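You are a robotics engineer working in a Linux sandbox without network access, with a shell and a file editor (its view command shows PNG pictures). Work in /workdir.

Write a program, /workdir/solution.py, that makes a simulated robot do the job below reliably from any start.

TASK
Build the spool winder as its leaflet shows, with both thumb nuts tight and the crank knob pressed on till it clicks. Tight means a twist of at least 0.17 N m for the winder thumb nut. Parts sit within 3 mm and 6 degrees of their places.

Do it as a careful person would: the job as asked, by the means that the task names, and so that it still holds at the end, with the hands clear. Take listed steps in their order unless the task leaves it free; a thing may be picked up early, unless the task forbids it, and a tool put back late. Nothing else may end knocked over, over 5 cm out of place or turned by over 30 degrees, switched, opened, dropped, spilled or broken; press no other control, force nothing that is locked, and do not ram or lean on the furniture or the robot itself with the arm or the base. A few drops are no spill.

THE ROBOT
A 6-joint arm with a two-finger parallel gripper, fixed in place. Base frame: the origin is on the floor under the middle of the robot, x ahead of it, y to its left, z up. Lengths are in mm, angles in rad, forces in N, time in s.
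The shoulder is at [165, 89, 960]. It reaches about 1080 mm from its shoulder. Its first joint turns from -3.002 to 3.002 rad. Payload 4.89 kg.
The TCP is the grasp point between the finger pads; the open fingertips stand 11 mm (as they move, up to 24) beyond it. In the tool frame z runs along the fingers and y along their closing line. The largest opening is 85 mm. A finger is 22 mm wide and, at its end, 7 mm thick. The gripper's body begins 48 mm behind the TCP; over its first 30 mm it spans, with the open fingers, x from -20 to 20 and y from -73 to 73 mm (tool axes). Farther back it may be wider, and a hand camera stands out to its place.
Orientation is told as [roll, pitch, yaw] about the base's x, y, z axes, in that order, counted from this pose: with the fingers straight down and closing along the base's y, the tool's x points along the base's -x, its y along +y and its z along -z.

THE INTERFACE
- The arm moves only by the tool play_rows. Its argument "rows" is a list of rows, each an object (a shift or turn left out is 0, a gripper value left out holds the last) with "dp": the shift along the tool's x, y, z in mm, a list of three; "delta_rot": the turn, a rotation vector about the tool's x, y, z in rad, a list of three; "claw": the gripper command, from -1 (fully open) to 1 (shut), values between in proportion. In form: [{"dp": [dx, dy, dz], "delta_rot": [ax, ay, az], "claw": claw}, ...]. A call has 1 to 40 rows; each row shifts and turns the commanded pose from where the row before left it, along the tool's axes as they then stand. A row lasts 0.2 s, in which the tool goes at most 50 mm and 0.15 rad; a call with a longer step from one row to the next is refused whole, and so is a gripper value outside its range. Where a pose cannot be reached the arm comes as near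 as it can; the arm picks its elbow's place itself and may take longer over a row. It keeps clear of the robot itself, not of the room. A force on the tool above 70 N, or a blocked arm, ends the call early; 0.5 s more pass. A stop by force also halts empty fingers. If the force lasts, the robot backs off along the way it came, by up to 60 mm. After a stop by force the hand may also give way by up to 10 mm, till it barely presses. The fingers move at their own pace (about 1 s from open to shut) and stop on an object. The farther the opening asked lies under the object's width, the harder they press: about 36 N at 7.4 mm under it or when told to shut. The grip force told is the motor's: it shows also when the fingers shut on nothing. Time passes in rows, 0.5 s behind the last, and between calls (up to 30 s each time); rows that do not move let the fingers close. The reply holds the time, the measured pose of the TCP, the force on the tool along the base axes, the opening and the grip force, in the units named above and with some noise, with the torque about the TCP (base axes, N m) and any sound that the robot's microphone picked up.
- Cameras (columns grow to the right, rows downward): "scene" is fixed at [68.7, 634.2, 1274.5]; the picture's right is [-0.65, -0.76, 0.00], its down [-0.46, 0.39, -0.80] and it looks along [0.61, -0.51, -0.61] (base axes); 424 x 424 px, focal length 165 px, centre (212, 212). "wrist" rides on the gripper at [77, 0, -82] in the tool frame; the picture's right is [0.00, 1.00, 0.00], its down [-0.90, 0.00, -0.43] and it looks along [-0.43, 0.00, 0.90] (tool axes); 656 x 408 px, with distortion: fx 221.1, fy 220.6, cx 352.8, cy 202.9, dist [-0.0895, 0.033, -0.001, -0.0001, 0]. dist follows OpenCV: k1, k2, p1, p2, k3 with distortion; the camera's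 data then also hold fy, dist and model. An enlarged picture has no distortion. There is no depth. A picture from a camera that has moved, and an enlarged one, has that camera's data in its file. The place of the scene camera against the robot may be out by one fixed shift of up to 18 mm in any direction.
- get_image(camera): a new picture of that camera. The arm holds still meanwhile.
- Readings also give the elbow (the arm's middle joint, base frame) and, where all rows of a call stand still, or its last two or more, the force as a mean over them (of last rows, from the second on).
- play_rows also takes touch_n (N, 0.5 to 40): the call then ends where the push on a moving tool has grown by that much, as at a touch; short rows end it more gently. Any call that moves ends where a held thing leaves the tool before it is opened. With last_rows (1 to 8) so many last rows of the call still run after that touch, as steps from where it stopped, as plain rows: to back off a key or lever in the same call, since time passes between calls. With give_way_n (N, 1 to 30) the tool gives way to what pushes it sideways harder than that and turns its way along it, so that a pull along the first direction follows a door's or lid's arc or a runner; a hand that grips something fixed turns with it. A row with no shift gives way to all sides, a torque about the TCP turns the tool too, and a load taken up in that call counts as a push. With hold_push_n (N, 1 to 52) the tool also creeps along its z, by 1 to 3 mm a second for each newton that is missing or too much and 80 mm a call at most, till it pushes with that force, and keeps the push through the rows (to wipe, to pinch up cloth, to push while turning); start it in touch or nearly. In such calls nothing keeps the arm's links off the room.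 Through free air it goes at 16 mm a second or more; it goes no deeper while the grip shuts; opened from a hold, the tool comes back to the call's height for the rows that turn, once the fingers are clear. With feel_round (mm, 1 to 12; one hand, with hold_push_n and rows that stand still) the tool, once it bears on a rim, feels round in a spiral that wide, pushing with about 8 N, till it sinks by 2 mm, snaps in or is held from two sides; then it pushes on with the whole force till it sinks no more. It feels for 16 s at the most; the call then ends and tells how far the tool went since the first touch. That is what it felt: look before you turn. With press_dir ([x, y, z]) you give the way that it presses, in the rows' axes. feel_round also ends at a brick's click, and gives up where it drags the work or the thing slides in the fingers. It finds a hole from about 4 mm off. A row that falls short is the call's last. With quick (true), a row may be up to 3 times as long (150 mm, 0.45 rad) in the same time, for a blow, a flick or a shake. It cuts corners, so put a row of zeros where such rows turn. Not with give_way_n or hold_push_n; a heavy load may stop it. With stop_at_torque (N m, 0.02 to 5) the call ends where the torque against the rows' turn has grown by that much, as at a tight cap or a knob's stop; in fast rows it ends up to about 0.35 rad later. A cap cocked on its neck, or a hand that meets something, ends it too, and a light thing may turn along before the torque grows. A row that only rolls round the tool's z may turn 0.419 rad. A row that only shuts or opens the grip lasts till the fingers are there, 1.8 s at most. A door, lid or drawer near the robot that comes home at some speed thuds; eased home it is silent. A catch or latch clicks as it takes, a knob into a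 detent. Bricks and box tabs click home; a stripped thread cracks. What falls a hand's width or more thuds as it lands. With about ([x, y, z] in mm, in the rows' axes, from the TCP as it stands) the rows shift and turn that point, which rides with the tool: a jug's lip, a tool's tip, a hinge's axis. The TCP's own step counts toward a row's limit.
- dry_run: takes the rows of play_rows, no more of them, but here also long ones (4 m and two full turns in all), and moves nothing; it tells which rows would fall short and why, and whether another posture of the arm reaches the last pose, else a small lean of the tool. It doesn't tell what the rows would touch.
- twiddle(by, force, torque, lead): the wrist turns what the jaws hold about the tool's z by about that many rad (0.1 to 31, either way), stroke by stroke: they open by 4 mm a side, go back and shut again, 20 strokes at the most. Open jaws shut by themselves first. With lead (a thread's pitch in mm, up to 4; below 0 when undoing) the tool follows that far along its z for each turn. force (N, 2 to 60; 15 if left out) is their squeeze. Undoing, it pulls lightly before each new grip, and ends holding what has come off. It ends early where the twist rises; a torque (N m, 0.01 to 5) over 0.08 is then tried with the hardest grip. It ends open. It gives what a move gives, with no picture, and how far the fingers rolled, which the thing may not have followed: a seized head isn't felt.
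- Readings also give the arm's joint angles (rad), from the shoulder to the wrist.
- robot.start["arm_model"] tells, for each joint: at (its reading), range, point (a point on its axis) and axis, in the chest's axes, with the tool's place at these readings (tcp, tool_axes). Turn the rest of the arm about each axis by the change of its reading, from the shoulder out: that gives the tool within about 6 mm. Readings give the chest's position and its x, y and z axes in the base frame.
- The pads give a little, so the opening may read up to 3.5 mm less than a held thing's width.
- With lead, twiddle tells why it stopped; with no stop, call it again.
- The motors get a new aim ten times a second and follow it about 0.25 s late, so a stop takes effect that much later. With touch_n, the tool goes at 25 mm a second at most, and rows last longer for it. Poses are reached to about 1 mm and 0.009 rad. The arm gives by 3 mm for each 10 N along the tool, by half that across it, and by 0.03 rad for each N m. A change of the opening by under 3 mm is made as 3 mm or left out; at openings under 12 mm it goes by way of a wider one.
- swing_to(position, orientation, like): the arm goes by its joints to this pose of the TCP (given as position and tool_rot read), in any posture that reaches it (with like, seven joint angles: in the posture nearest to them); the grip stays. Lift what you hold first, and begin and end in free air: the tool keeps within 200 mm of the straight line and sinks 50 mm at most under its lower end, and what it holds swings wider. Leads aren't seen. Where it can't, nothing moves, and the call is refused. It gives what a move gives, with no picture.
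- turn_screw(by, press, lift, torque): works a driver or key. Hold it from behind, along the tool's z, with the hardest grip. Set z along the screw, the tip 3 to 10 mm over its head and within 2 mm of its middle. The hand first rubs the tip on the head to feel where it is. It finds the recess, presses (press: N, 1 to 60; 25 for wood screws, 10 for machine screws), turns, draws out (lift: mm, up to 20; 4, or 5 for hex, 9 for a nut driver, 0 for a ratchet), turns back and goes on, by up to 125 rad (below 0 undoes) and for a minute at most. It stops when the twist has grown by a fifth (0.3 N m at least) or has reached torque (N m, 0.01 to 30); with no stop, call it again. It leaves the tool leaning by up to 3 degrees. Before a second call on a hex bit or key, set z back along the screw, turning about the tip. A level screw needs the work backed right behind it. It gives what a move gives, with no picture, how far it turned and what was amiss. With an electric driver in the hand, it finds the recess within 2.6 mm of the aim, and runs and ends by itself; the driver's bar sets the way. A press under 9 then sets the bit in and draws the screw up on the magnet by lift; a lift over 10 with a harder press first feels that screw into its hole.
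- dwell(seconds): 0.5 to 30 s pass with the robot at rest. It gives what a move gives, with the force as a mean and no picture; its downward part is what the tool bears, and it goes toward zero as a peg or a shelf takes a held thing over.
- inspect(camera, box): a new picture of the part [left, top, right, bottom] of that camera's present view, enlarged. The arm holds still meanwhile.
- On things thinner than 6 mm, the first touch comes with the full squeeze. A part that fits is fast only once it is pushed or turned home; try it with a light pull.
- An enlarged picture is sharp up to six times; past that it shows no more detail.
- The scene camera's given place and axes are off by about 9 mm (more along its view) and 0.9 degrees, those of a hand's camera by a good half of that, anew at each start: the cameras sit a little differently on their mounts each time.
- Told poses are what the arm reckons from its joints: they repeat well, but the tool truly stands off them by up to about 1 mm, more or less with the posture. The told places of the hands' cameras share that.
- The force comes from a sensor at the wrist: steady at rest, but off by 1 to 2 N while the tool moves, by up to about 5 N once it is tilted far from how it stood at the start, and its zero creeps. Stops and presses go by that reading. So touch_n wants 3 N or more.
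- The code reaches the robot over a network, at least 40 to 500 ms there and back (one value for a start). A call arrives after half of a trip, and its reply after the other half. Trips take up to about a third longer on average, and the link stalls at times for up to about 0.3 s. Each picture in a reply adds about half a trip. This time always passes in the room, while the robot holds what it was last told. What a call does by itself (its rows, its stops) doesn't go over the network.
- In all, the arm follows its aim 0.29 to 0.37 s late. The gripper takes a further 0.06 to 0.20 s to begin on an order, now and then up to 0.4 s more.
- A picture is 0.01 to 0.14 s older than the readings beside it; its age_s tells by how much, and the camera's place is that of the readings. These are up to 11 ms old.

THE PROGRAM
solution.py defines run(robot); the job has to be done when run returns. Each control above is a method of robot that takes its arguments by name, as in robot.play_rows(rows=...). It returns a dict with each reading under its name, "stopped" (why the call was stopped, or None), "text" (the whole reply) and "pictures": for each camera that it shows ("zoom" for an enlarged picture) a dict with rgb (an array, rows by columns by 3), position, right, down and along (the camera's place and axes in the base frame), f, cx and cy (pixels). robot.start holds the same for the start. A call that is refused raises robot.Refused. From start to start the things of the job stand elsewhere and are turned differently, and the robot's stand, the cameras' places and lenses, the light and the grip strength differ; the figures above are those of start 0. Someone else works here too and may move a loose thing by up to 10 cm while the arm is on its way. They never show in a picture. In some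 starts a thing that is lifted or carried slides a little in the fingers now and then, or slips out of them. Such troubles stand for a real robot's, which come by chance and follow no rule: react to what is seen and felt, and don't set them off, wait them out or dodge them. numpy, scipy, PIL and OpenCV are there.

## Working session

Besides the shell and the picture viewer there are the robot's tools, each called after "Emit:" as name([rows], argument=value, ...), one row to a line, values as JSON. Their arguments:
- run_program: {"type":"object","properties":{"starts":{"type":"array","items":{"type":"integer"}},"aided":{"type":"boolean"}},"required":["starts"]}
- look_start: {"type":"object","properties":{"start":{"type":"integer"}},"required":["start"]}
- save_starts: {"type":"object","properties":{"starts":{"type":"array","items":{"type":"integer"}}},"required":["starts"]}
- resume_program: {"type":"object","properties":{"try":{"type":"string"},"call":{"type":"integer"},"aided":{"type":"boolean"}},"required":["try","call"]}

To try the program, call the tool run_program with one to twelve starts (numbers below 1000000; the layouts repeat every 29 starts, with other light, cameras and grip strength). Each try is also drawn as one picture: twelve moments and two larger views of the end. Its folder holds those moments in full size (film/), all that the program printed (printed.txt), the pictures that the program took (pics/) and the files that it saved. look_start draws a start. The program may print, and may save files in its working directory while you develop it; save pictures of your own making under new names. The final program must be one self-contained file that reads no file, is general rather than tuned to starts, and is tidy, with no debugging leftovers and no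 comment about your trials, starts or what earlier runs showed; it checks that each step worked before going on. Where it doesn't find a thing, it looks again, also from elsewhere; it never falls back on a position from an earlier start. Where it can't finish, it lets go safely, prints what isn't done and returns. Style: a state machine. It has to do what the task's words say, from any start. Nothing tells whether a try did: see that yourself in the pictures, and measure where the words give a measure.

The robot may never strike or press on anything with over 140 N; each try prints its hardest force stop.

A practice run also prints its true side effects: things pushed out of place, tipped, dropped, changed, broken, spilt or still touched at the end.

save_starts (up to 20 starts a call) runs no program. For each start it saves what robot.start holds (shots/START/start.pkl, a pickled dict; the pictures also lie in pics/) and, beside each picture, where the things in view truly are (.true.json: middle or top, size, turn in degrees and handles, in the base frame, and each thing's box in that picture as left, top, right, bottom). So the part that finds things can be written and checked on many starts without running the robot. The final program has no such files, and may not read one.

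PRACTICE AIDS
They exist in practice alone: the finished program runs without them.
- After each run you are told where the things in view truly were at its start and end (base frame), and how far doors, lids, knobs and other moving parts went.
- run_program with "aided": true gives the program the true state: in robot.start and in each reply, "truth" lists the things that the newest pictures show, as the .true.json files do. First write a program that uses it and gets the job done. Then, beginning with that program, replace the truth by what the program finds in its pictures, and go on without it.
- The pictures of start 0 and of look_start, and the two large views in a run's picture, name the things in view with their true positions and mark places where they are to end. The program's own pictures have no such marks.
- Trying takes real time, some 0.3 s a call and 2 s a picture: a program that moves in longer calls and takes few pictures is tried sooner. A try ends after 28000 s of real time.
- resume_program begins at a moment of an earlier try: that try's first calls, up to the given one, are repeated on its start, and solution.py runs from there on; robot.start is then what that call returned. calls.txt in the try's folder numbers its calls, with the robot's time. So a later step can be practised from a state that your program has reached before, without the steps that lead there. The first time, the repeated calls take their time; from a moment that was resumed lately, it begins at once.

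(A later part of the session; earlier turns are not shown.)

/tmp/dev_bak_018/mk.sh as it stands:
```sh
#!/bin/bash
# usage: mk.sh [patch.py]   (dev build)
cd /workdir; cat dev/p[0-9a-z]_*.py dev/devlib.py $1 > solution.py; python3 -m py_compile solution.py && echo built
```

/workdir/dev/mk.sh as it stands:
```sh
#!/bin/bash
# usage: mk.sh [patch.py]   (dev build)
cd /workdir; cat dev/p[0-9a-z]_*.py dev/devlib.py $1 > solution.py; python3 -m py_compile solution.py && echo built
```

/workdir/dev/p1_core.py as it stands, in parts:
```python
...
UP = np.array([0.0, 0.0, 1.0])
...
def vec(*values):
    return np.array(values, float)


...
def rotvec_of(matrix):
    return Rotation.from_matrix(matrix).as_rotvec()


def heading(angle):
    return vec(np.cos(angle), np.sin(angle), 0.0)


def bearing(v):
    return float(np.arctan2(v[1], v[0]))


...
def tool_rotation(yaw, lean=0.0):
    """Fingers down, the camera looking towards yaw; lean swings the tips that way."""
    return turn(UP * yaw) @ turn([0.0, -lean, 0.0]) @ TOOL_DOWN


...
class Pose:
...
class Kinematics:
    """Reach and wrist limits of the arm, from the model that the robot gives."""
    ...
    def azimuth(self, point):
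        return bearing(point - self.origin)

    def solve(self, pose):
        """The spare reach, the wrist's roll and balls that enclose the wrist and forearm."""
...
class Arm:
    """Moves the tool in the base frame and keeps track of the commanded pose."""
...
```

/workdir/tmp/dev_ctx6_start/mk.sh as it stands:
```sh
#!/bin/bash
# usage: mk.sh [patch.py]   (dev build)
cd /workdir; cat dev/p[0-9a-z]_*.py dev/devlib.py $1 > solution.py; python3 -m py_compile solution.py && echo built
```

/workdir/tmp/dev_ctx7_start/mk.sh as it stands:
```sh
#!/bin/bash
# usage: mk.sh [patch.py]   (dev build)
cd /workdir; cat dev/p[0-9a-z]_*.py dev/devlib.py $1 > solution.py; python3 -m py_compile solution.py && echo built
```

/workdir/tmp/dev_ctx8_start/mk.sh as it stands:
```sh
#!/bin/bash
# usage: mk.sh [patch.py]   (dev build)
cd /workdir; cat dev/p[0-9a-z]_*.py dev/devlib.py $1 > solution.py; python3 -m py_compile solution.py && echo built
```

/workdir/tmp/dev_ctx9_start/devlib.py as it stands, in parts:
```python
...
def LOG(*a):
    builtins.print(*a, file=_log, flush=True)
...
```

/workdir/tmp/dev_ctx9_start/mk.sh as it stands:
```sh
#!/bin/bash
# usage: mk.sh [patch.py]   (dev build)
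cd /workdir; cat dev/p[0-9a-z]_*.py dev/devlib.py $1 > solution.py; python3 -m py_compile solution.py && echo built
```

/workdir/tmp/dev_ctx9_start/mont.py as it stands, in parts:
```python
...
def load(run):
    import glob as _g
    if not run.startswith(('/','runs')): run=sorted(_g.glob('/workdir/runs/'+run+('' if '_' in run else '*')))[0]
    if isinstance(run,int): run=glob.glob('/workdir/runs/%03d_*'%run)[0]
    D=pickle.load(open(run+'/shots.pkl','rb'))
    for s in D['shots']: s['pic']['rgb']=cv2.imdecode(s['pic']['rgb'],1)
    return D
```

```bash
cd /workdir; cut -c1-330 runs/036_start28/log.txt
```

```text
-2.0 0.3 -0.35 [ 59. 325. 902.]  [95.67  1.52] would fall short: row 1 (row 1: the arm would meet the robot's body; short by 61.0 mm and 0.908 rad; no clear posture reaches the last pose from here; it does with the tool turned by [-0.244, 0.105, 0.017] rad about the base axes)
-2.0 0.3 -0.05 [ 79. 317. 928.]  [126.99   1.68] would fall short: row 1 (row 1: the arm would meet the robot's body; short by 88.0 mm and 0.768 rad; no clear posture reaches the last pose from here; it does with the tool turned by [-0.227, 0.105, -0.07] rad about the base axes)
-2.0 0.6 -0.35 [ 23. 341. 898.] near [139.14   1.87] every row is in reach
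-2.0 0.6 -0.05 [ 36. 335. 929.]  [182.72   2.06] every row is in reach
-2.0 0.9 -0.35 [ -9. 355. 883.] near [195.69   2.17] every row is in reach
-2.0 0.9 -0.05 [ -6. 353. 917.]  [249.59   2.4 ] every row is in reach
-1.6 0.3 -0.35 [ 59. 328. 902.]  [102.73   1.12] would fall short: row 1 (row 1: the arm would meet the robot's body; short by 62.0 mm and 0.663 rad; no clear posture reaches the last pose from here; it does with the tool turned by [-0.262, 0.0, 0.017] rad about the base axes)
-1.6 0.3 -0.05 [ 81. 328. 928.]  [110.77   1.27] would fall short: row 1 (row 1: the arm would meet the robot's body; short by 91.0 mm and 0.419 rad; no clear posture reaches the last pose from here; it does with the tool turned by [-0.262, 0.0, -0.07] rad about the base axes)
-1.6 0.6 -0.35 [ 21. 328. 898.] near [105.05   1.47] would fall short: row 1 (row 1: the arm would meet the robot's body; short by 25.0 mm and 0.419 rad; no clear posture reaches the last pose from here; it does with the tool turned by [-0.262, 0.0, -0.07] rad about the base axes)
-1.6 0.6 -0.05 [ 34. 328. 929.]  [127.01   1.64] would fall short: row 1 (row 1: the arm would meet the robot's body; short by 53.0 mm and 0.332 rad; no clear posture reaches the last pose from here; it does with the tool turned by [-0.227, 0.0, -0.14] rad about the base axes)
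-1.6 0.9 -0.35 [-15. 329. 883.] near [128.57   1.81] every row is in reach
-1.6 0.9 -0.05 [-11. 328. 917.] near [165.57   2.05] every row is in reach
-1.2 0.3 -0.35 [ 59. 330. 902.]  [109.54   0.74] would fall short: row 1 (row 1: the arm would meet the robot's body; short by 62.0 mm and 0.576 rad; another posture of the arm reaches the last pose)
-1.2 0.3 -0.05 [ 79. 339. 928.]  [95.37  0.84] would fall short: row 1 (row 1: the arm would meet the robot's body; short by 91.0 mm and 0.279 rad; no clear posture reaches the last pose from here; it does with the tool turned by [-0.227, -0.105, -0.07] rad about the base axes)
-1.2 0.6 -0.35 [ 23. 316. 898.] near [68.4   1.02] would fall short: row 1 (row 1: the arm would meet the robot's body; short by 26.0 mm and 0.279 rad; no clear posture reaches the last pose from here; it does with the tool turned by [-0.227, -0.105, -0.07] rad about the base axes)
-1.2 0.6 -0.05 [ 36. 321. 929.]  [65.58  1.15] would fall short: row 1 (row 1: the arm would meet the robot's body; short by 55.0 mm and 0.07 rad; no clear posture reaches the last pose from here; it does with the tool turned by [-0.209, -0.087, -0.14] rad about the base axes)
-1.2 0.9 -0.35 [-10. 302. 883.] near [49.74  1.34] would fall short: row 1 (row 1: the arm would meet the robot's body; short by 20.0 mm and 0.07 rad; no clear posture reaches the last pose from here; it does with the tool turned by [-0.209, -0.087, -0.14] rad about the base axes)
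-1.2 0.9 -0.05 [ -6. 304. 917.] near [62.34  1.54] would fall short: row 1 (row 1: the arm would meet the robot's body; short by 31.0 mm and 0.332 rad; no clear posture reaches the last pose from here; it does with the tool turned by [-0.157, -0.07, -0.192] rad about the base axes)
-0.8 0.3 -0.35 [ 57. 332. 902.]  [115.07   0.36] would fall short: row 1 (row 1: the arm would meet the robot's body; short by 61.0 mm and 0.733 rad; another posture of the arm reaches the last pose)
-0.8 0.3 -0.05 [ 73. 348. 928.]  [83.19  0.41] would fall short: row 1 (row 1: the arm would meet the robot's body; short by 88.0 mm and 0.541 rad; no clear posture reaches the last pose from here; it does with the tool turned by [-0.175, -0.175, -0.07] rad about the base axes)
-0.8 0.6 -0.35 [ 30. 305. 898.] near [35.48  0.52] would fall short: row 1 (row 1: the arm would meet the robot's body; short by 36.0 mm and 0.541 rad; no clear posture reaches the last pose from here; it does with the tool turned by [-0.349, -0.367, -0.14] rad about the base axes)
-0.8 0.6 -0.05 [ 40. 315. 929.]  [8.7  0.59] would fall short: row 1 (row 1: the arm would meet the robot's body; short by 58.0 mm and 0.471 rad; no clear posture reaches the last pose from here; it does with the tool turned by [-0.314, -0.314, -0.279] rad about the base axes)
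-0.4 0.3 -0.35 [ 55. 334. 902.]  [ 1.1852e+02 -2.0000e-02] would fall short: row 1 (row 1: the arm would meet the robot's body; short by 59.0 mm and 1.03 rad; another posture of the arm reaches the last pose)
-0.4 0.3 -0.05 [ 63. 354. 928.]  [ 7.611e+01 -2.000e-02] would fall short: row 1 (row 1: the arm would meet the robot's body; short by 83.0 mm and 0.908 rad; no clear posture reaches the last pose from here; it does with the tool turned by [-0.244, -0.105, -0.052] rad about the base axes)
0.0 0.3 -0.35 [ 53. 334. 902.]  [119.39  -0.4 ] would fall short: row 1 (row 1: the arm would meet the robot's body; short by 57.0 mm and 1.361 rad; another posture of the arm reaches the last pose)
0.0 0.3 -0.05 [ 52. 356. 928.]  [75.42 -0.46] would fall short: row 1 (row 1: the arm would meet the robot's body; short by 75.0 mm and 1.292 rad; no clear posture reaches the last pose from here; it does with the tool turned by [-0.175, -0.192, -0.052] rad about the base axes)
0.4 0.3 -0.35 [ 50. 334. 902.]  [117.54  -0.78] would fall short: row 1 (row 1: the arm would meet the robot's body; short by 55.0 mm and 1.745 rad; another posture of the arm reaches the last pose)
0.4 0.3 -0.05 [ 41. 354. 928.]  [81.52 -0.89] would fall short: row 1 (row 1: the arm would meet the robot's body; short by 67.0 mm and 1.693 rad; no clear posture reaches the last pose from here; it does with the tool turned by [-0.244, -0.105, 0.0] rad about the base axes)
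0.8 0.3 -0.35 [ 48. 332. 902.]  [113.22  -1.16] would fall short: row 1 (row 1: the arm would meet the robot's body; short by 52.0 mm and 2.094 rad; another posture of the arm reaches the last pose)
0.8 0.3 -0.05 [ 32. 347. 928.]  [93.51 -1.32] would fall short: row 1 (row 1: the arm would meet the robot's body; short by 58.0 mm and 2.077 rad; no clear posture reaches the last pose from here; it does with the tool turned by [-0.175, -0.192, 0.0] rad about the base axes)
0.8 0.6 -0.35 [ 77. 306. 898.]  [50.13 -1.56] would fall short: row 1 (row 1: the arm would meet the robot's body; short by 79.0 mm and 2.077 rad; no clear posture reaches the last pose from here; it does with the tool turned by [0.367, -0.349, -0.122] rad about the base axes)
1.2 0.3 -0.35 [ 47. 330. 902.]  [107.05  -1.56] would fall short: row 1 (row 1: the arm would meet the robot's body; short by 51.0 mm and 2.496 rad; another posture of the arm reaches the last pose)
1.2 0.3 -0.05 [ 26. 338. 928.]  [109.19  -1.73] would fall short: row 1 (row 1: the arm would meet the robot's body; short by 51.0 mm and 2.478 rad; no clear posture reaches the last pose from here; it does with the tool turned by [0.244, -0.087, -0.07] rad about the base axes)
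1.2 0.6 -0.35 [ 83. 317. 898.]  [83.42 -1.95] would fall short: row 1 (row 1: the arm would meet the robot's body; short by 85.0 mm and 2.478 rad; no clear posture reaches the last pose from here; it does with the tool turned by [0.244, -0.087, -0.07] rad about the base axes)
1.2 0.6 -0.05 [ 70. 322. 929.]  [103.46  -2.18] would fall short: row 1 (row 1: the arm would meet the robot's body; short by 82.0 mm and 2.461 rad; no clear posture reaches the last pose from here; it does with the tool turned by [0.209, -0.07, -0.14] rad about the base axes)
1.2 0.9 -0.35 [117. 305. 883.]  [83.26 -2.33] would fall short: row 1 (row 1: the arm would meet the robot's body; short by 118.0 mm and 2.461 rad; another posture of the arm reaches the last pose)
1.2 0.9 -0.05 [113. 306. 917.]  [118.47  -2.58] would fall short: row 1 (row 1: the arm would meet the robot's body; short by 118.0 mm and 2.478 rad; another posture of the arm reaches the last pose)
1.6 0.3 -0.35 [ 47. 328. 902.]  [99.95 -1.97] would fall short: row 1 (row 1: the arm would meet the robot's body; short by 50.0 mm and 2.862 rad; another posture of the arm reaches the last pose)
1.6 0.3 -0.05 [ 25. 327. 928.]  [125.7   -2.13] would fall short: row 1 (row 1: the arm would meet the robot's body; short by 47.0 mm and 2.862 rad; no clear posture reaches the last pose from here; it does with the tool turned by [0.262, 0.017, -0.07] rad about the base axes)
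1.6 0.6 -0.35 [ 85. 330. 898.]  [118.06  -2.29] would fall short: row 1 (row 1: the arm would meet the robot's body; short by 87.0 mm and 2.862 rad; another posture of the arm reaches the last pose)
1.6 0.6 -0.05 [ 72. 329. 929.]  [157.21  -2.47] would fall short: row 1 (row 1: the arm would meet the robot's body; short by 83.0 mm and 2.862 rad; another posture of the arm reaches the last pose)
1.6 0.9 -0.35 [121. 331. 883.]  [152.46  -2.56] would fall short: row 1 (row 1: the arm would meet the robot's body; short by 122.0 mm and 2.862 rad; another posture of the arm reaches the last pose)
1.6 0.9 -0.05 [117. 331. 917.]  [200.5   -2.73] would fall short: row 1 (row 1: the arm would meet the robot's body; short by 121.0 mm and 2.862 rad; another posture of the arm reaches the last pose)
2.0 0.3 -0.35 [ 47. 325. 902.]  [93.03 -2.38] would fall short: row 1 (row 1: joint 6 at its end (1 is at the shoulder); short by 17.0 mm and 1.117 rad; no clear posture reaches the last pose from here; it does with the tool turned by [0.227, 0.122, 0.017] rad about the base axes)
2.0 0.3 -0.05 [ 27. 316. 928.]  [140.34  -2.5 ] would fall short: row 1 (row 1: joint 6 at its end (1 is at the shoulder); short by 16.0 mm and 1.065 rad; no clear posture reaches the last pose from here; it does with the tool turned by [0.227, 0.105, -0.07] rad about the base axes)
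2.0 0.6 -0.35 [ 82. 342. 898.]  [149.09  -2.6 ] would fall short: row 1 (row 1: joint 6 at its end (1 is at the shoulder); short by 26.0 mm and 0.942 rad; another posture of the arm reaches the last pose)
2.0 0.6 -0.05 [ 70. 336. 929.]  [203.69  -2.72] would fall short: row 1 (row 1: joint 6 at its end (1 is at the shoulder); short by 22.0 mm and 0.838 rad; another posture of the arm reaches the last pose)
2.0 0.9 -0.35 [114. 358. 883.]  [211.58  -2.77] would fall short: row 1 (row 1: joint 6 at its end (1 is at the shoulder); short by 28.0 mm and 0.75 rad; another posture of the arm reaches the last pose)
2.0 0.9 -0.05 [110. 356. 917.]  [269.77  -2.88] would fall short: row 1 (row 1: joint 6 at its end (1 is at the shoulder); short by 22.0 mm and 0.611 rad; another posture of the arm reaches the last pose)
{'stopped': 'None', 'text': 'would fall short: row 1 (row 1: joint 6 at its end (1 is at the shoulder); short by 22.0 mm and 0.61', 'would fall short': 'row 1 (row 1: joint 6 at its end (1 is at the shoulder); short by 22.0 mm and 0.611 rad; another pos', 'pictures': '{}'}
```

```bash
cd /workdir; cat > /tmp/probe.py <<'EOF'

def run(robot):
    import re
    arm = Arm(robot); kin = arm.kin; a0 = arm.pose; out = []
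    O = kin.origin * vec(1, 1, 0)
    LOG(robot.start['arm_model'])
    def rows(ps): return [{"dp": (a.R.T @ (b.p - a.p)).tolist(), "delta_rot": rotvec_of(a.R.T @ b.R).tolist()} for a, b in zip(ps, ps[1:])]
    az0 = kin.azimuth(a0.p)
    for az in np.radians([-135, -90, -60, -30, 0, 30, 60, 75, 90, 105, 135]):
        for z in (770, 830, 900, 1000, 1150):
            line = []
            for yaw, lean in ((0, 0), (0, -0.3), (0, -0.6), (0, 0.3), (0, 0.6), (1.57, 0.5), (-1.57, 0.5), (1.57, 0.0), (2.5, 0.0)):
                ps = [a0] + [Pose(O + heading(t) * 550 + UP * 1050, tool_rotation(t)) for t in np.linspace(az0, az, 6)]
                R = tool_rotation(az + yaw, lean)
                ps += [Pose(O + heading(az) * 650 + UP * z, R), Pose(O + heading(az) * 100 + UP * z, R)]
                t = robot.dry_run(rows=rows(ps))['text']
                m = re.findall(r'row (\d+): ([^;]*); short by ([\d.]+) mm and ([\d.]+)', t)
                out.append((az, z, yaw, lean, t))
                line.append('%s:%s%.0f' % (m[0][0], m[0][1][14:18], 100 + float(m[0][2])) if m else t[:12])
            LOG(round(np.degrees(az)), z, line)
    pickle.dump((robot.start['arm_model'], robot.start['chest position'], out), open('zone.pkl', 'wb'))
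EOF
dev/mk.sh /tmp/probe.py
```

```text
built
```

Emit:
run_program(starts=[28], aided=true)

```text
start 28: the program ran to its end; ended at 121 s after 495 calls; force stops 0; side effects: none; picture: runs/037_start28/film.png
truly, at the start (base frame, mm): steel axle middle [599.0, 591.0, 776.0], turned 0.0 degrees; steel axle middle [641.0, 591.0, 776.0], turned 0.0 degrees; steel axle middle [683.0, 591.0, 776.0], turned 0.0 degrees; steel axle middle [725.0, 591.0, 776.0], turned 0.0 degrees; gear spacer middle [340.0, 598.0, 755.0], turned 109.0 degrees; gear spacer middle [589.0, 311.0, 755.0], turned -139.0 degrees; bridge pillar middle [787.0, 635.0, 757.0], turned 83.0 degrees; bridge pillar middle [690.0, 645.0, 749.0], turned -3.0 degrees; crank gear middle [17.0, 575.0, 779.0], turned 86.0 degrees; double gear middle [131.0, 450.0, 765.0], turned -169.0 degrees; idler gear middle [175.0, 586.0, 759.0], turned 13.0 degrees; spindle gear middle [53.0, 328.0, 773.0], turned -24.0 degrees; gear bridge middle [392.0, 361.0, 764.0], turned 0.0 degrees; winder crank middle [634.0, 380.0, 763.0], turned -127.0 degrees; spool hub middle [711.0, 292.0, 780.0], turned 101.0 degrees; guide post middle [767.0, 591.0, 810.0], turned 0.0 degrees
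truly, at the end (base frame, mm): steel axle middle [599.0, 591.0, 776.0], turned 0.0 degrees; steel axle middle [641.0, 591.0, 776.0], turned 0.0 degrees; steel axle middle [683.0, 591.0, 776.0], turned 0.0 degrees; steel axle middle [725.0, 591.0, 776.0], turned 0.0 degrees; gear spacer middle [340.0, 598.0, 755.0], turned 109.0 degrees; gear spacer middle [589.0, 311.0, 755.0], turned -139.0 degrees; bridge pillar middle [787.0, 635.0, 757.0], turned 83.0 degrees; bridge pillar middle [690.0, 645.0, 749.0], turned -3.0 degrees; crank gear middle [17.0, 575.0, 779.0], turned 86.0 degrees; double gear middle [131.0, 450.0, 765.0], turned -169.0 degrees; idler gear middle [175.0, 586.0, 759.0], turned 13.0 degrees; spindle gear middle [53.0, 328.0, 773.0], turned -24.0 degrees; gear bridge middle [392.0, 361.0, 764.0], turned 0.0 degrees; winder crank middle [634.0, 380.0, 763.0], turned -127.0 degrees; spool hub middle [711.0, 292.0, 780.0], turned 101.0 degrees; guide post middle [767.0, 591.0, 810.0], turned 0.0 degrees
```

```bash
cd /workdir; tail -n +2 runs/037_start28/log.txt | tr -d "'[]," | cut -c1-200
```

```text
-135 770 5:meet134 5:meet134 5:meet134 5:meet134 5:meet134 5:meet134 5:meet134 5:meet134 5:meet134
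-135 830 5:meet134 5:meet134 5:meet134 5:meet134 5:meet134 5:meet134 5:meet134 5:meet134 5:meet134
-135 900 5:meet134 5:meet134 5:meet134 5:meet134 5:meet134 5:meet134 5:meet134 5:meet134 5:meet134
-135 1000 5:meet134 5:meet134 5:meet134 5:meet134 5:meet134 5:meet134 5:meet134 5:meet134 5:meet134
-135 1150 5:meet134 5:meet134 5:meet134 5:meet134 5:meet134 5:meet134 5:meet134 5:meet134 5:meet134
-90 770 8:meet405 8:meet334 8:meet259 8:meet495 8:meet516 7:meet257 8:meet292 8:meet405 8:meet405
-90 830 8:meet414 8:meet342 8:meet267 8:meet477 8:meet561 7:meet218 8:meet239 8:meet414 8:meet414
-90 900 8:meet421 8:meet348 8:meet275 8:meet486 8:meet536 7:meet178 8:meet170 8:meet421 8:meet421
-90 1000 8:meet429 8:meet355 8:meet281 8:meet495 8:meet547 7:meet139 8:meet142 8:meet428 8:meet428
-90 1150 8:meet431 8:meet356 7:etch105 8:meet500 8:meet556 7:meet137 every row is 8:meet431 8:meet431
-60 770 8:meet274 8:meet241 8:meet242 8:meet355 8:meet403 8:meet312 8:meet282 8:meet280 8:meet275
-60 830 8:meet245 8:meet159 8:meet114 8:meet334 8:meet409 8:meet206 8:meet239 8:meet246 8: end248
-60 900 8:meet194 8:meet161 8:meet133 8:meet270 8:meet384 8:meet229 8:meet169 8:meet195 8: end248
-60 1000 8:meet184 8:meet152 8:meet123 8:meet217 8:meet288 8:meet225 8:meet142 8:meet180 8: end248
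-60 1150 8:take135 every row is 7:etch105 8:take206 8:take272 8: end145 every row is 8: end134 8: end248
-30 770 8:meet274 8:meet198 8:meet164 8:meet355 8:meet403 8:meet242 8:meet258 8:meet275 8:meet275
-30 830 8:meet245 8:meet158 8:meet114 8:meet334 8:meet409 8:meet206 8:meet239 8:meet246 8: end247
-30 900 8:meet194 8:meet159 8:meet133 8:meet270 8:meet384 8:meet229 8:meet169 8:meet195 8: end247
-30 1000 8:meet184 8:meet152 8:meet122 8:meet216 8:meet286 8:meet225 8:meet142 8:meet180 8: end247
-30 1150 8:take135 every row is 7:etch104 8:take206 8:take272 8: end145 every row is 8: end134 8: end247
0 770 8:meet274 8:meet198 8:meet127 8:meet355 8:meet402 8:meet240 8:meet258 8:meet273 8:meet273
0 830 8:meet245 8:meet158 8:meet114 8:meet333 8:meet409 8:meet205 8:meet239 8:meet245 8: end247
0 900 8:meet193 8:meet159 8:meet131 8:meet270 8:meet384 8:meet229 8:meet169 8:meet193 8: end247
0 1000 8:meet183 8:meet152 8:meet122 8:meet216 8:meet286 8:meet223 8:meet140 8:meet180 8: end247
0 1150 8:take134 every row is 7:etch104 8:take206 8:take271 8: end144 every row is 8: end134 8: end247
30 770 8:meet274 8:meet198 8:meet164 8:meet353 8:meet402 8:meet240 8:meet258 8:meet273 8:meet273
30 830 8:meet245 8:meet158 8:meet114 8:meet333 8:meet409 8:meet205 8:meet238 8:meet245 8: end245
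30 900 8:meet193 8:meet159 8:meet131 8:meet270 8:meet383 8:meet229 8:meet167 8:meet193 8: end245
30 1000 8:meet183 8:meet150 8:meet122 8:meet216 8:meet286 8:meet223 8:meet140 8:meet179 8: end245
30 1150 8:take134 every row is 7:etch104 8:take207 8:take271 8: end144 every row is 8: end134 8: end245
60 770 8:meet274 8:meet198 8:meet148 8:meet353 8:meet402 8:meet240 8:meet258 8:meet273 8:meet273
60 830 8:meet245 8:meet158 8:meet112 8:meet333 8:meet408 8:meet205 8:meet238 8:meet245 8: end247
60 900 8:meet289 8:meet231 8:meet131 8:meet270 8:meet383 8:meet228 8:meet282 8:meet289 8:meet289
60 1000 8:meet356 8:meet286 8:meet206 8:meet406 8:meet286 8:meet223 8:meet348 8:meet356 8:meet356
60 1150 8:meet376 8:meet298 7:etch104 8:meet445 8:meet491 8: end144 8:meet382 8:meet376 8:meet376
75 770 8:meet273 8:meet198 8:meet164 8:meet353 8:meet402 8:meet240 8:meet256 8:meet273 8:meet273
75 830 8:meet265 8:meet206 8:meet125 8:meet333 8:meet408 8:meet205 8:meet238 8:meet265 8:meet265
75 900 8:meet328 8:meet263 8:meet183 8:meet366 8:meet383 8:meet229 8:meet278 8:meet328 8:meet328
75 1000 8:meet378 8:meet308 8:meet230 8:meet430 8:meet453 8:meet223 8:meet342 8:meet378 8:meet378
75 1150 8:meet398 8:meet322 7:etch104 8:meet466 8:meet514 8: end144 8:meet376 8:meet398 8:meet398
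90 770 8:meet273 8:meet198 8:meet147 8:meet353 8:meet402 8:meet240 8:meet258 8:meet273 8:meet273
90 830 8:meet271 8:meet211 8:meet131 8:meet333 8:meet408 8:meet205 8:meet238 8:meet272 8:meet272
90 900 8:meet328 8:meet263 8:meet184 8:meet369 8:meet383 8:meet296 8:meet309 8:meet328 8:meet328
90 1000 8:meet374 8:meet303 8:meet227 8:meet428 8:meet455 8:meet352 8:meet378 8:meet374 8:meet374
90 1150 8:meet393 8:meet316 7:etch104 8:meet461 8:meet509 8:meet375 8:meet415 8:meet392 8:meet392
105 770 8:meet274 8:meet198 8:meet164 8:meet353 8:meet402 8:meet240 8:meet258 8:meet273 8:meet273
105 830 8:meet279 8:meet223 8:meet137 8:meet333 8:meet409 8:meet248 8:meet246 8:meet279 8:meet279
105 900 8:meet349 8:meet286 8:meet205 8:meet383 8:meet383 8:meet306 8:meet339 8:meet349 8:meet349
105 1000 8:meet405 8:meet336 8:meet256 8:meet456 8:meet473 8:meet355 8:meet411 8:meet405 8:meet405
105 1150 8:meet430 8:meet353 7:etch104 8:meet497 8:meet541 8:meet374 8:meet449 8:meet429 8:meet429
135 770 8:meet274 8:meet225 8:meet227 8:meet353 8:meet402 8:meet249 8:meet289 8:meet273 8:meet273
135 830 8:meet345 8:meet292 8:meet206 8:meet344 8:meet408 8:meet270 8:meet339 8:meet345 8:meet345
135 900 8:meet424 8:meet362 8:meet280 8:meet453 8:meet423 8:meet349 8:meet432 8:meet424 8:meet424
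135 1000 8:meet486 8:meet417 8:meet338 8:meet534 8:meet547 8:meet417 8:meet504 8:meet485 8:meet485
135 1150 8:meet515 8:meet437 7:etch104 8:meet580 8:meet623 8:meet449 8:meet543 8:meet515 8:meet515
```

View /workdir/runs/034_start28/film/10_825s.png

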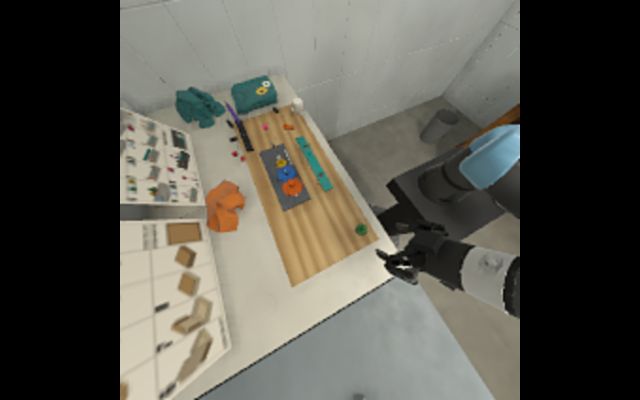

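```bash
cd /workdir; grep -c "out of reach" runs/02[5-9]*/log.txt runs/03*/log.txt | grep -v ":0"; grep -h "out of reach" runs/028*/log.txt runs/033*/log.txt | sed -E 's/.*call [0-9]+ //; s/out of reach, approached as far as the arm can: //' | cut -c1-170 | sort | uniq | head -50; python3 - <<'EOF'
import pickle,glob,numpy as np
for s in sorted(glob.glob('/workdir/shots/*'),key=lambda s:int(s.split('/')[-1])):
    d=pickle.load(open(s+'/start.pkl','rb')); print(s.split('/')[-1],np.round(d['pictures']['scene']['position']),d['chest position'],d['arm_model']['point'][0],d['arm_model']['range'][0:2],np.round(d['position']))
EOF
```

```text
runs/027_start19/log.txt:4
runs/027_start8/log.txt:1
runs/028_start30/log.txt:1
runs/028_start35/log.txt:1
   bear gap 11.9 F [0.8 0.8 0.3] T [-0.01, -0.07, 0.02] op 51.3 t 1665.4 row 3 (row 3: joint 6 at its end (1 is at the shoulder); short by 0.0 mm and 0.052 rad)
5:PICK row 9 (row 9: joint 3 at its end (1 is at the shoulder); short by 9.0 mm and 0.052 rad)
0 [  69.  634. 1274.] [0.3, 0.1, 960.0] [60.0, 0.0, 0.0] [[-2.96706, 2.96706], [-1.65806, 1.95477]] [ 530. -346. 1091.]
1 [  68.  634. 1275.] [-0.1, -0.1, 959.9] [60.0, 0.0, 0.0] [[-2.96706, 2.96706], [-1.65806, 1.95477]] [ 511. -131. 1055.]
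2 [ 233. -484. 1430.] [0.1, 0.0, 960.0] [60.0, 0.0, 0.0] [[-2.96706, 2.96706], [-1.65806, 1.95477]] [ 572.  167. 1038.]
3 [  73.  640. 1276.] [0.0, 0.0, 960.0] [60.0, 0.0, 0.0] [[-2.96706, 2.96706], [-1.65806, 1.95477]] [ 542. -156. 1044.]
4 [ 224.  647. 1423.] [0.1, -0.0, 960.1] [60.0, 0.0, 0.0] [[-2.96706, 2.96706], [-1.65806, 1.95477]] [ 282.  446. 1044.]
5 [ 235. -637. 1430.] [-0.2, -0.1, 959.8] [60.0, 0.0, 0.0] [[-2.96706, 2.96706], [-1.65806, 1.95477]] [482. 369. 994.]
6 [  57.  632. 1430.] [0.1, -0.2, 960.0] [60.0, 0.0, 0.0] [[-2.96706, 2.96706], [-1.65806, 1.95477]] [ 392. -221. 1006.]
7 [  62.  495. 1426.] [-0.1, 0.2, 960.1] [60.0, 0.0, 0.0] [[-2.96706, 2.96706], [-1.65806, 1.95477]] [ 527.  189. 1012.]
8 [ 402. -620. 1450.] [-0.0, -0.1, 960.1] [60.0, 0.0, 0.0] [[-2.96706, 2.96706], [-1.65806, 1.95477]] [ 276.  451. 1069.]
9 [  69.  490. 1272.] [0.1, -0.0, 960.0] [60.0, 0.0, 0.0] [[-2.96706, 2.96706], [-1.65806, 1.95477]] [ 409.  410. 1096.]
10 [ 399. -475. 1436.] [-0.1, 0.1, 959.9] [60.0, 0.0, 0.0] [[-2.96706, 2.96706], [-1.65806, 1.95477]] [  44.  435. 1059.]
11 [  75.  488. 1441.] [-0.0, 0.1, 959.9] [60.0, 0.0, 0.0] [[-2.96706, 2.96706], [-1.65806, 1.95477]] [ 563. -141. 1050.]
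12 [ 395.  495. 1424.] [0.1, 0.1, 960.0] [60.0, 0.0, 0.0] [[-2.96706, 2.96706], [-1.65806, 1.95477]] [ 539.  192. 1007.]
13 [  68.  639. 1432.] [-0.1, -0.1, 960.2] [60.0, 0.0, 0.0] [[-2.96706, 2.96706], [-1.65806, 1.95477]] [ 444. -108. 1060.]
14 [  60. -479. 1434.] [-0.1, -0.1, 960.1] [60.0, 0.0, 0.0] [[-2.96706, 2.96706], [-1.65806, 1.95477]] [ 380.  470. 1026.]
15 [ 225.  632. 1269.] [0.0, 0.1, 960.1] [60.0, 0.0, 0.0] [[-2.96706, 2.96706], [-1.65806, 1.95477]] [ 207.  480. 1090.]
16 [ 238. -478. 1282.] [0.2, -0.1, 960.1] [60.0, 0.0, 0.0] [[-2.96706, 2.96706], [-1.65806, 1.95477]] [ 533.  107. 1093.]
17 [ 232.  490. 1427.] [0.1, -0.1, 959.8] [60.0, 0.0, 0.0] [[-2.96706, 2.96706], [-1.65806, 1.95477]] [ 560.   -3. 1030.]
18 [ 229. -481. 1431.] [-0.0, 0.2, 959.9] [60.0, 0.0, 0.0] [[-2.96706, 2.96706], [-1.65806, 1.95477]] [ 477.  213. 1022.]
19 [  60.  642. 1266.] [-0.0, 0.1, 960.0] [60.0, 0.0, 0.0] [[-2.96706, 2.96706], [-1.65806, 1.95477]] [522. 204. 992.]
25 [ 230. -628. 1434.] [0.1, 0.0, 960.0] [60.0, 0.0, 0.0] [[-2.96706, 2.96706], [-1.65806, 1.95477]] [ 328.  341. 1048.]
28 [  59.  496. 1265.] [0.1, 0.1, 960.0] [60.0, 0.0, 0.0] [[-2.96706, 2.96706], [-1.65806, 1.95477]] [ 572.  206. 1096.]
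```

```bash
cd /workdir; sed -i 's/np.radians(\[-135, -90, -60, -30, 0, 30, 60, 75, 90, 105, 135\])/np.radians([-90, -75, -60, 30, 45, 60, 90, 135])/; s/for z in (770, 830, 900, 1000, 1150)/for z in (830, 1000, 1150)/; s/for yaw, lean in (.*):$/for yaw, lean in ((0, 0), (0, 0.3)):/' /tmp/probe.py; dev/mk.sh /tmp/probe.py
```

```text
built
```

Emit:
run_program(starts=[25,4], aided=true)

```text
start 25: the program ran to its end; ended at 17 s after 48 calls; force stops 0; side effects: none; picture: runs/038_start25/film.png
truly, at the start (base frame, mm): steel axle middle [806.0, 171.0, 776.0], turned -45.0 degrees; steel axle middle [836.0, 141.0, 776.0], turned -45.0 degrees; steel axle middle [865.0, 112.0, 776.0], turned -45.0 degrees; steel axle middle [895.0, 82.0, 776.0], turned -45.0 degrees; gear spacer middle [615.0, -24.0, 755.0], turned 50.0 degrees; gear spacer middle [684.0, -131.0, 755.0], turned 48.0 degrees; bridge pillar middle [871.0, 299.0, 757.0], turned 155.0 degrees; crank gear middle [358.0, 595.0, 777.0], turned -118.0 degrees; double gear middle [284.0, 478.0, 765.0], turned -66.0 degrees; idler gear middle [308.0, 276.0, 759.0], turned 125.0 degrees; spindle gear middle [241.0, 383.0, 773.0], turned 13.0 degrees; gear bridge middle [497.0, 155.0, 764.0], turned -45.0 degrees; winder crank middle [690.0, -12.0, 763.0], turned 141.0 degrees; spool hub middle [742.0, -76.0, 780.0], turned -45.0 degrees; guide post middle [925.0, 52.0, 810.0], turned -45.0 degrees; guide roller middle [634.0, -71.0, 757.0], turned 164.0 degrees
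truly, at the end (base frame, mm): steel axle middle [806.0, 171.0, 776.0], turned -45.0 degrees; steel axle middle [836.0, 141.0, 776.0], turned -45.0 degrees; steel axle middle [865.0, 112.0, 776.0], turned -45.0 degrees; steel axle middle [895.0, 82.0, 776.0], turned -45.0 degrees; gear spacer middle [615.0, -24.0, 755.0], turned 50.0 degrees; gear spacer middle [684.0, -131.0, 755.0], turned 48.0 degrees; bridge pillar middle [871.0, 299.0, 757.0], turned 155.0 degrees; crank gear middle [358.0, 595.0, 777.0], turned -118.0 degrees; double gear middle [284.0, 478.0, 765.0], turned -66.0 degrees; idler gear middle [308.0, 276.0, 759.0], turned 125.0 degrees; spindle gear middle [241.0, 383.0, 773.0], turned 13.0 degrees; gear bridge middle [497.0, 155.0, 764.0], turned -45.0 degrees; winder crank middle [690.0, -12.0, 763.0], turned 141.0 degrees; spool hub middle [742.0, -76.0, 780.0], turned -45.0 degrees; guide post middle [925.0, 52.0, 810.0], turned -45.0 degrees; guide roller middle [634.0, -71.0, 757.0], turned 164.0 degrees

start 4: the program ran to its end; ended at 11 s after 48 calls; force stops 0; side effects: none; picture: runs/038_start4/film.png
truly, at the start (base frame, mm): steel axle middle [675.0, 691.0, 776.0], turned 0.0 degrees; gear spacer middle [391.0, 684.0, 755.0], turned 49.0 degrees; gear spacer middle [514.0, 389.0, 755.0], turned -155.0 degrees; bridge pillar middle [695.0, 743.0, 749.0], turned -1.0 degrees; bridge pillar middle [723.0, 556.0, 766.0], turned 69.0 degrees; crank gear middle [-6.0, 632.0, 779.0], turned 18.0 degrees; double gear middle [44.0, 502.0, 765.0], turned 0.0 degrees; idler gear middle [96.0, 685.0, 759.0], turned -145.0 degrees; spindle gear middle [-42.0, 466.0, 773.0], turned 90.0 degrees; gear bridge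 middle [342.0, 461.0, 764.0], turned 0.0 degrees; winder crank middle [602.0, 478.0, 763.0], turned -79.0 degrees; spool hub middle [608.0, 567.0, 780.0], turned 2.0 degrees; guide post middle [717.0, 691.0, 810.0], turned 0.0 degrees; guide roller middle [720.0, 377.0, 753.0], turned 145.0 degrees; winder thumb nut middle [283.0, 749.0, 747.0], turned -22.0 degrees; winder thumb nut middle [682.0, 578.0, 756.0], turned 5.0 degrees
truly, at the end (base frame, mm): steel axle middle [675.0, 691.0, 776.0], turned 0.0 degrees; gear spacer middle [391.0, 684.0, 755.0], turned 49.0 degrees; gear spacer middle [514.0, 389.0, 755.0], turned -155.0 degrees; bridge pillar middle [695.0, 743.0, 749.0], turned -1.0 degrees; bridge pillar middle [723.0, 556.0, 766.0], turned 69.0 degrees; crank gear middle [-6.0, 632.0, 779.0], turned 18.0 degrees; double gear middle [44.0, 502.0, 765.0], turned 0.0 degrees; idler gear middle [96.0, 685.0, 759.0], turned -145.0 degrees; spindle gear middle [-42.0, 466.0, 773.0], turned 90.0 degrees; gear bridge middle [342.0, 461.0, 764.0], turned 0.0 degrees; winder crank middle [602.0, 478.0, 763.0], turned -79.0 degrees; spool hub middle [608.0, 567.0, 780.0], turned 2.0 degrees; guide post middle [717.0, 691.0, 810.0], turned 0.0 degrees; guide roller middle [720.0, 377.0, 753.0], turned 145.0 degrees; winder thumb nut middle [283.0, 749.0, 747.0], turned -22.0 degrees; winder thumb nut middle [682.0, 578.0, 756.0], turned 5.0 degrees
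```

```bash
cd /workdir; paste <(tail -n +2 runs/038_start25/log.txt | tr -d "'[],") <(tail -n +2 runs/038_start4/log.txt | tr -d "'[],"); cat > /tmp/z.py <<'EOF'
exec(open('/workdir/dev/ov.py').read())
import pickle,re
for run in ('037_start28','038_start25','038_start4'):
    model,chest,out=pickle.load(open('/workdir/runs/%s/zone.pkl'%run,'rb')); kin=Kinematics({'arm_model':model,'chest position':chest}); O=kin.origin*vec(1,1,0)
    print(run)
    for az,z,yaw,lean,t in out:
        m=re.findall(r'row (\d+): ([^;]*); short by ([\d.]+) mm',t)
        if m and m[0][0]=='8' and 'meet' in m[0][1] and yaw==0 and lean in (0,0.3):
            pose=Pose(O+heading(az)*(100+float(m[0][2]))+UP*z,tool_rotation(az+yaw,lean)); sp,roll,b=kin.solve(pose)
            if sp>0:
                end=b[6]; elbow=end+(b[10]-end)/0.6; j1=bearing(end-kin.origin); e=elbow-kin.origin
                print(round(np.degrees(az)),z,lean,'spare %.0f'%sp,'j1 %.0f'%np.degrees(j1),'elbow out %.0f z %.0f'%(e@heading(j1),e[2]),'elbow',elbow.round(),'end',end.round())
EOF
python3 /tmp/z.py | head -90
```

```text
-90 830 8:meet413 8:meet477	-90 830 8:meet411 8:meet475
-90 1000 8:meet428 8:meet494	-90 1000 8:meet426 8:meet492
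-90 1150 8:meet430 8:meet498	-90 1150 8:meet429 8:meet497
-75 830 8:meet245 8:meet333	-75 830 8:meet245 8:meet333
-75 1000 8:meet183 8:meet216	-75 1000 8:meet183 8:meet216
-75 1150 8:take134 8:take206	-75 1150 8:take134 8:take207
-60 830 8:meet245 8:meet333	-60 830 8:meet245 8:meet333
-60 1000 8:meet183 8:meet216	-60 1000 8:meet183 8:meet216
-60 1150 8:take134 8:take207	-60 1150 8:take134 8:take207
30 830 8:meet245 8:meet333	30 830 8:meet245 8:meet333
30 1000 8:meet183 8:meet216	30 1000 8:meet183 8:meet216
30 1150 8:take134 8:take207	30 1150 8:take134 8:take207
45 830 8:meet245 8:meet333	45 830 8:meet245 8:meet333
45 1000 8:meet183 8:meet216	45 1000 8:meet183 8:meet216
45 1150 8:take134 8:take206	45 1150 8:take134 8:take207
60 830 8:meet245 8:meet333	60 830 8:meet245 8:meet333
60 1000 8:meet356 8:meet406	60 1000 8:meet356 8:meet406
60 1150 8:meet376 8:meet445	60 1150 8:meet376 8:meet445
90 830 8:meet273 8:meet333	90 830 8:meet273 8:meet333
90 1000 8:meet375 8:meet430	90 1000 8:meet375 8:meet430
90 1150 8:meet394 8:meet463	90 1150 8:meet393 8:meet461
135 830 8:meet346 8:meet347	135 830 8:meet346 8:meet347
135 1000 8:meet488 8:meet534	135 1000 8:meet488 8:meet536
135 1150 8:meet516 8:meet581	135 1150 8:meet516 8:meet581
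037_start28
-90 770 0 spare 117 j1 -108 elbow out 118 z 408 elbow [  28. -114. 1368.] end [ -27. -269. 1012.]
-90 770 0.3 spare 136 j1 -107 elbow out 181 z 385 elbow [  10. -174. 1345.] end [ -30. -292.  973.]
-90 830 0 spare 142 j1 -108 elbow out 52 z 422 elbow [  50.  -51. 1382.] end [ -28. -278. 1072.]
-90 830 0.3 spare 126 j1 -108 elbow out 94 z 415 elbow [  36.  -91. 1375.] end [ -28. -273. 1033.]
-90 900 0 spare 180 j1 -107 elbow out -8 z 425 elbow [  69.    6. 1385.] end [ -28. -286. 1142.]
-90 900 0.3 spare 159 j1 -108 elbow out 23 z 424 elbow [  59.  -24. 1384.] end [ -29. -282. 1103.]
-90 1000 0 spare 247 j1 -107 elbow out -59 z 421 elbow [  85.   54. 1381.] end [ -29. -294. 1242.]
-90 1000 0.3 spare 221 j1 -107 elbow out -42 z 423 elbow [  80.   38. 1383.] end [ -30. -292. 1203.]
-90 1150 0 spare 274 j1 -107 elbow out -82 z 417 elbow [  92.   76. 1377.] end [ -30. -296. 1392.]
-90 1150 0.3 spare 304 j1 -107 elbow out -80 z 417 elbow [  92.   74. 1377.] end [ -31. -298. 1353.]
60 900 0 spare 70 j1 35 elbow out -179 z 385 elbow [ -95.  -90. 1345.] end [ 188.   90. 1142.]
60 1000 0 spare 194 j1 40 elbow out -144 z 400 elbow [ -58.  -83. 1360.] end [ 237.  147. 1242.]
60 1000 0.3 spare 152 j1 38 elbow out -150 z 397 elbow [ -65.  -84. 1357.] end [ 225.  130. 1204.]
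60 1150 0 spare 305 j1 41 elbow out -139 z 401 elbow [ -53.  -83. 1361.] end [ 251.  164. 1392.]
60 1150 0.3 spare 298 j1 41 elbow out -139 z 402 elbow [ -53.  -82. 1362.] end [ 252.  164. 1353.]
75 830 0 spare 1 j1 48 elbow out -133 z 403 elbow [ -40.  -89. 1363.] end [ 147.   95. 1072.]
75 900 0 spare 100 j1 53 elbow out -121 z 407 elbow [ -22.  -90. 1367.] end [ 180.  159. 1142.]
75 900 0.3 spare 50 j1 50 elbow out -126 z 406 elbow [ -30.  -89. 1366.] end [ 166.  128. 1105.]
75 1000 0 spare 209 j1 56 elbow out -117 z 408 elbow [ -14.  -91. 1368.] end [ 203.  210. 1242.]
75 1000 0.3 spare 169 j1 55 elbow out -119 z 408 elbow [ -17.  -91. 1368.] end [ 197.  193. 1204.]
75 1150 0 spare 293 j1 57 elbow out -116 z 409 elbow [ -12.  -92. 1369.] end [ 211.  230. 1392.]
75 1150 0.3 spare 310 j1 57 elbow out -117 z 409 elbow [ -12.  -92. 1369.] end [ 212.  230. 1353.]
90 830 0 spare 6 j1 63 elbow out -122 z 407 elbow [  -7. -103. 1367.] end [ 121.  121. 1072.]
90 900 0 spare 100 j1 68 elbow out -121 z 407 elbow [   4. -108. 1367.] end [ 135.  185. 1142.]
90 900 0.3 spare 53 j1 66 elbow out -122 z 407 elbow [-1.000e+00 -1.060e+02  1.367e+03] end [ 130.  154. 1105.]
90 1000 0 spare 206 j1 71 elbow out -122 z 407 elbow [  10. -112. 1367.] end [ 143.  235. 1242.]
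90 1000 0.3 spare 168 j1 70 elbow out -122 z 407 elbow [   8. -110. 1367.] end [ 142.  220. 1204.]
90 1150 0 spare 296 j1 72 elbow out -122 z 407 elbow [  12. -112. 1367.] end [ 145.  256. 1392.]
90 1150 0.3 spare 307 j1 71 elbow out -122 z 407 elbow [  12. -112. 1367.] end [ 146.  256. 1353.]
105 830 0 spare 13 j1 79 elbow out -109 z 411 elbow [  27. -104. 1371.] end [  88.  142. 1072.]
105 900 0 spare 117 j1 84 elbow out -93 z 415 elbow [  41.  -91. 1375.] end [  82.  221. 1142.]
105 900 0.3 spare 65 j1 82 elbow out -100 z 413 elbow [  35.  -98. 1373.] end [  87.  183. 1104.]
105 1000 0 spare 229 j1 87 elbow out -86 z 416 elbow [  47.  -85. 1376.] end [  74.  282. 1242.]
105 1000 0.3 spare 189 j1 86 elbow out -88 z 416 elbow [  45.  -87. 1376.] end [  78.  264. 1203.]
105 1150 0 spare 274 j1 88 elbow out -83 z 417 elbow [  49.  -83. 1377.] end [  70.  309. 1392.]
105 1150 0.3 spare 306 j1 88 elbow out -83 z 417 elbow [  48.  -83. 1377.] end [  71.  308. 1353.]
135 830 0 spare 75 j1 114 elbow out -18 z 425 elbow [  61.  -20. 1385.] end [ -29.  199. 1072.]
135 900 0 spare 183 j1 118 elbow out -5 z 425 elbow [  56.   -8. 1385.] end [ -81.  267. 1142.]
135 900 0.3 spare 128 j1 116 elbow out -12 z 425 elbow [  59.  -14. 1385.] end [ -54.  235. 1103.]
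135 1000 0 spare 293 j1 120 elbow out 2 z 425 elbow [ 5.300e+01 -1.000e+00  1.385e+03] end [-124.  318. 1242.]
135 1000 0.3 spare 253 j1 119 elbow out -0 z 425 elbow [  54.   -4. 1385.] end [-110.  303. 1203.]
135 1150 0 spare 218 j1 121 elbow out 5 z 425 elbow [5.100e+01 1.000e+00 1.385e+03] end [-144.  341. 1392.]
135 1150 0.3 spare 248 j1 121 elbow out 4 z 425 elbow [  52.    0. 1385.] end [-142.  339. 1353.]
038_start25
-90 830 0 spare 141 j1 -108 elbow out 51 z 422 elbow [  50.  -50. 1382.] end [ -28. -277. 1072.]
-90 830 0.3 spare 126 j1 -108 elbow out 94 z 414 elbow [  36.  -91. 1374.] end [ -28. -273. 1033.]
-90 1000 0 spare 247 j1 -107 elbow out -60 z 421 elbow [  86.   55. 1381.] end [ -29. -293. 1242.]
-90 1000 0.3 spare 220 j1 -107 elbow out -44 z 423 elbow [  81.   39. 1383.] end [ -30. -291. 1203.]
-90 1150 0 spare 274 j1 -107 elbow out -83 z 417 elbow [  93.   77. 1377.] end [ -29. -295. 1392.]
-90 1150 0.3 spare 305 j1 -107 elbow out -82 z 417 elbow [  93.   76. 1377.] end [ -30. -295. 1353.]
60 1000 0 spare 194 j1 40 elbow out -144 z 400 elbow [ -58.  -83. 1360.] end [ 237.  147. 1242.]
60 1000 0.3 spare 152 j1 38 elbow out -150 z 397 elbow [ -65.  -84. 1357.] end [ 225.  130. 1204.]
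60 1150 0 spare 305 j1 41 elbow out -139 z 401 elbow [ -53.  -83. 1361.] end [ 251.  164. 1392.]
60 1150 0.3 spare 298 j1 41 elbow out -139 z 401 elbow [ -53.  -82. 1361.] end [ 252.  164. 1354.]
90 830 0 spare 8 j1 64 elbow out -119 z 408 elbow [  -5. -101. 1368.] end [ 122.  124. 1072.]
90 1000 0 spare 207 j1 71 elbow out -121 z 407 elbow [  10. -111. 1367.] end [ 143.  236. 1242.]
90 1000 0.3 spare 169 j1 70 elbow out -119 z 408 elbow [   9. -108. 1368.] end [ 142.  222. 1204.]
90 1150 0 spare 295 j1 72 elbow out -121 z 407 elbow [  12. -111. 1367.] end [ 146.  257. 1392.]
90 1150 0.3 spare 308 j1 71 elbow out -120 z 408 elbow [  12. -110. 1368.] end [ 147.  258. 1353.]
135 830 0 spare 76 j1 114 elbow out -17 z 425 elbow [  60.  -19. 1385.] end [ -29.  200. 1072.]
135 1000 0 spare 295 j1 120 elbow out 4 z 425 elbow [  52.    0. 1385.] end [-125.  319. 1242.]
135 1000 0.3 spare 253 j1 119 elbow out -0 z 425 elbow [  54.   -4. 1385.] end [-110.  302. 1203.]
135 1150 0 spare 217 j1 121 elbow out 6 z 425 elbow [  51.    2. 1385.] end [-145.  342. 1392.]
135 1150 0.3 spare 248 j1 121 elbow out 5 z 425 elbow [5.200e+01 1.000e+00 1.385e+03] end [-142.  340. 1353.]
038_start4
-90 830 0 spare 140 j1 -108 elbow out 49 z 422 elbow [  51.  -49. 1382.] end [ -27. -275. 1072.]
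-90 830 0.3 spare 124 j1 -108 elbow out 93 z 415 elbow [  36.  -90. 1375.] end [ -28. -271. 1033.]
-90 1000 0 spare 245 j1 -107 elbow out -62 z 420 elbow [  86.   57. 1381.] end [ -29. -291. 1242.]
-90 1000 0.3 spare 218 j1 -107 elbow out -46 z 423 elbow [  81.   41. 1383.] end [ -30. -289. 1203.]
-90 1150 0 spare 275 j1 -107 elbow out -84 z 417 elbow [  93.   78. 1377.] end [ -29. -294. 1392.]
-90 1150 0.3 spare 306 j1 -107 elbow out -83 z 417 elbow [  93.   77. 1377.] end [ -30. -294. 1353.]
60 1000 0 spare 194 j1 40 elbow out -144 z 400 elbow [ -58.  -83. 1360.] end [ 237.  147. 1242.]
60 1000 0.3 spare 152 j1 38 elbow out -150 z 398 elbow [ -65.  -84. 1358.] end [ 225.  130. 1204.]
60 1150 0 spare 305 j1 41 elbow out -139 z 401 elbow [ -53.  -83. 1362.] end [ 251.  164. 1392.]
60 1150 0.3 spare 297 j1 41 elbow out -139 z 401 elbow [ -53.  -82. 1362.] end [ 252.  164. 1353.]
90 830 0 spare 8 j1 63 elbow out -119 z 408 elbow [  -4. -100. 1368.] end [ 122.  124. 1072.]
90 1000 0 spare 207 j1 71 elbow out -121 z 407 elbow [  10. -111. 1367.] end [ 143.  236. 1242.]
90 1000 0.3 spare 169 j1 70 elbow out -119 z 408 elbow [   9. -108. 1368.] end [ 142.  222. 1204.]
90 1150 0 spare 296 j1 72 elbow out -122 z 407 elbow [  12. -112. 1367.] end [ 145.  256. 1392.]
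90 1150 0.3 spare 307 j1 71 elbow out -122 z 407 elbow [  12. -112. 1367.] end [ 146.  256. 1353.]
135 830 0 spare 76 j1 114 elbow out -17 z 425 elbow [  60.  -19. 1385.] end [ -29.  200. 1072.]
135 1000 0 spare 295 j1 120 elbow out 4 z 425 elbow [  52.    0. 1385.] end [-125.  319. 1242.]
135 1000 0.3 spare 255 j1 119 elbow out 2 z 425 elbow [  53.   -2. 1385.] end [-111.  304. 1203.]
135 1150 0 spare 217 j1 121 elbow out 6 z 425 elbow [  51.    2. 1385.] end [-145.  342. 1392.]
135 1150 0.3 spare 248 j1 121 elbow out 5 z 425 elbow [5.200e+01 1.000e+00 1.385e+03] end [-142.  340. 1353.]
```

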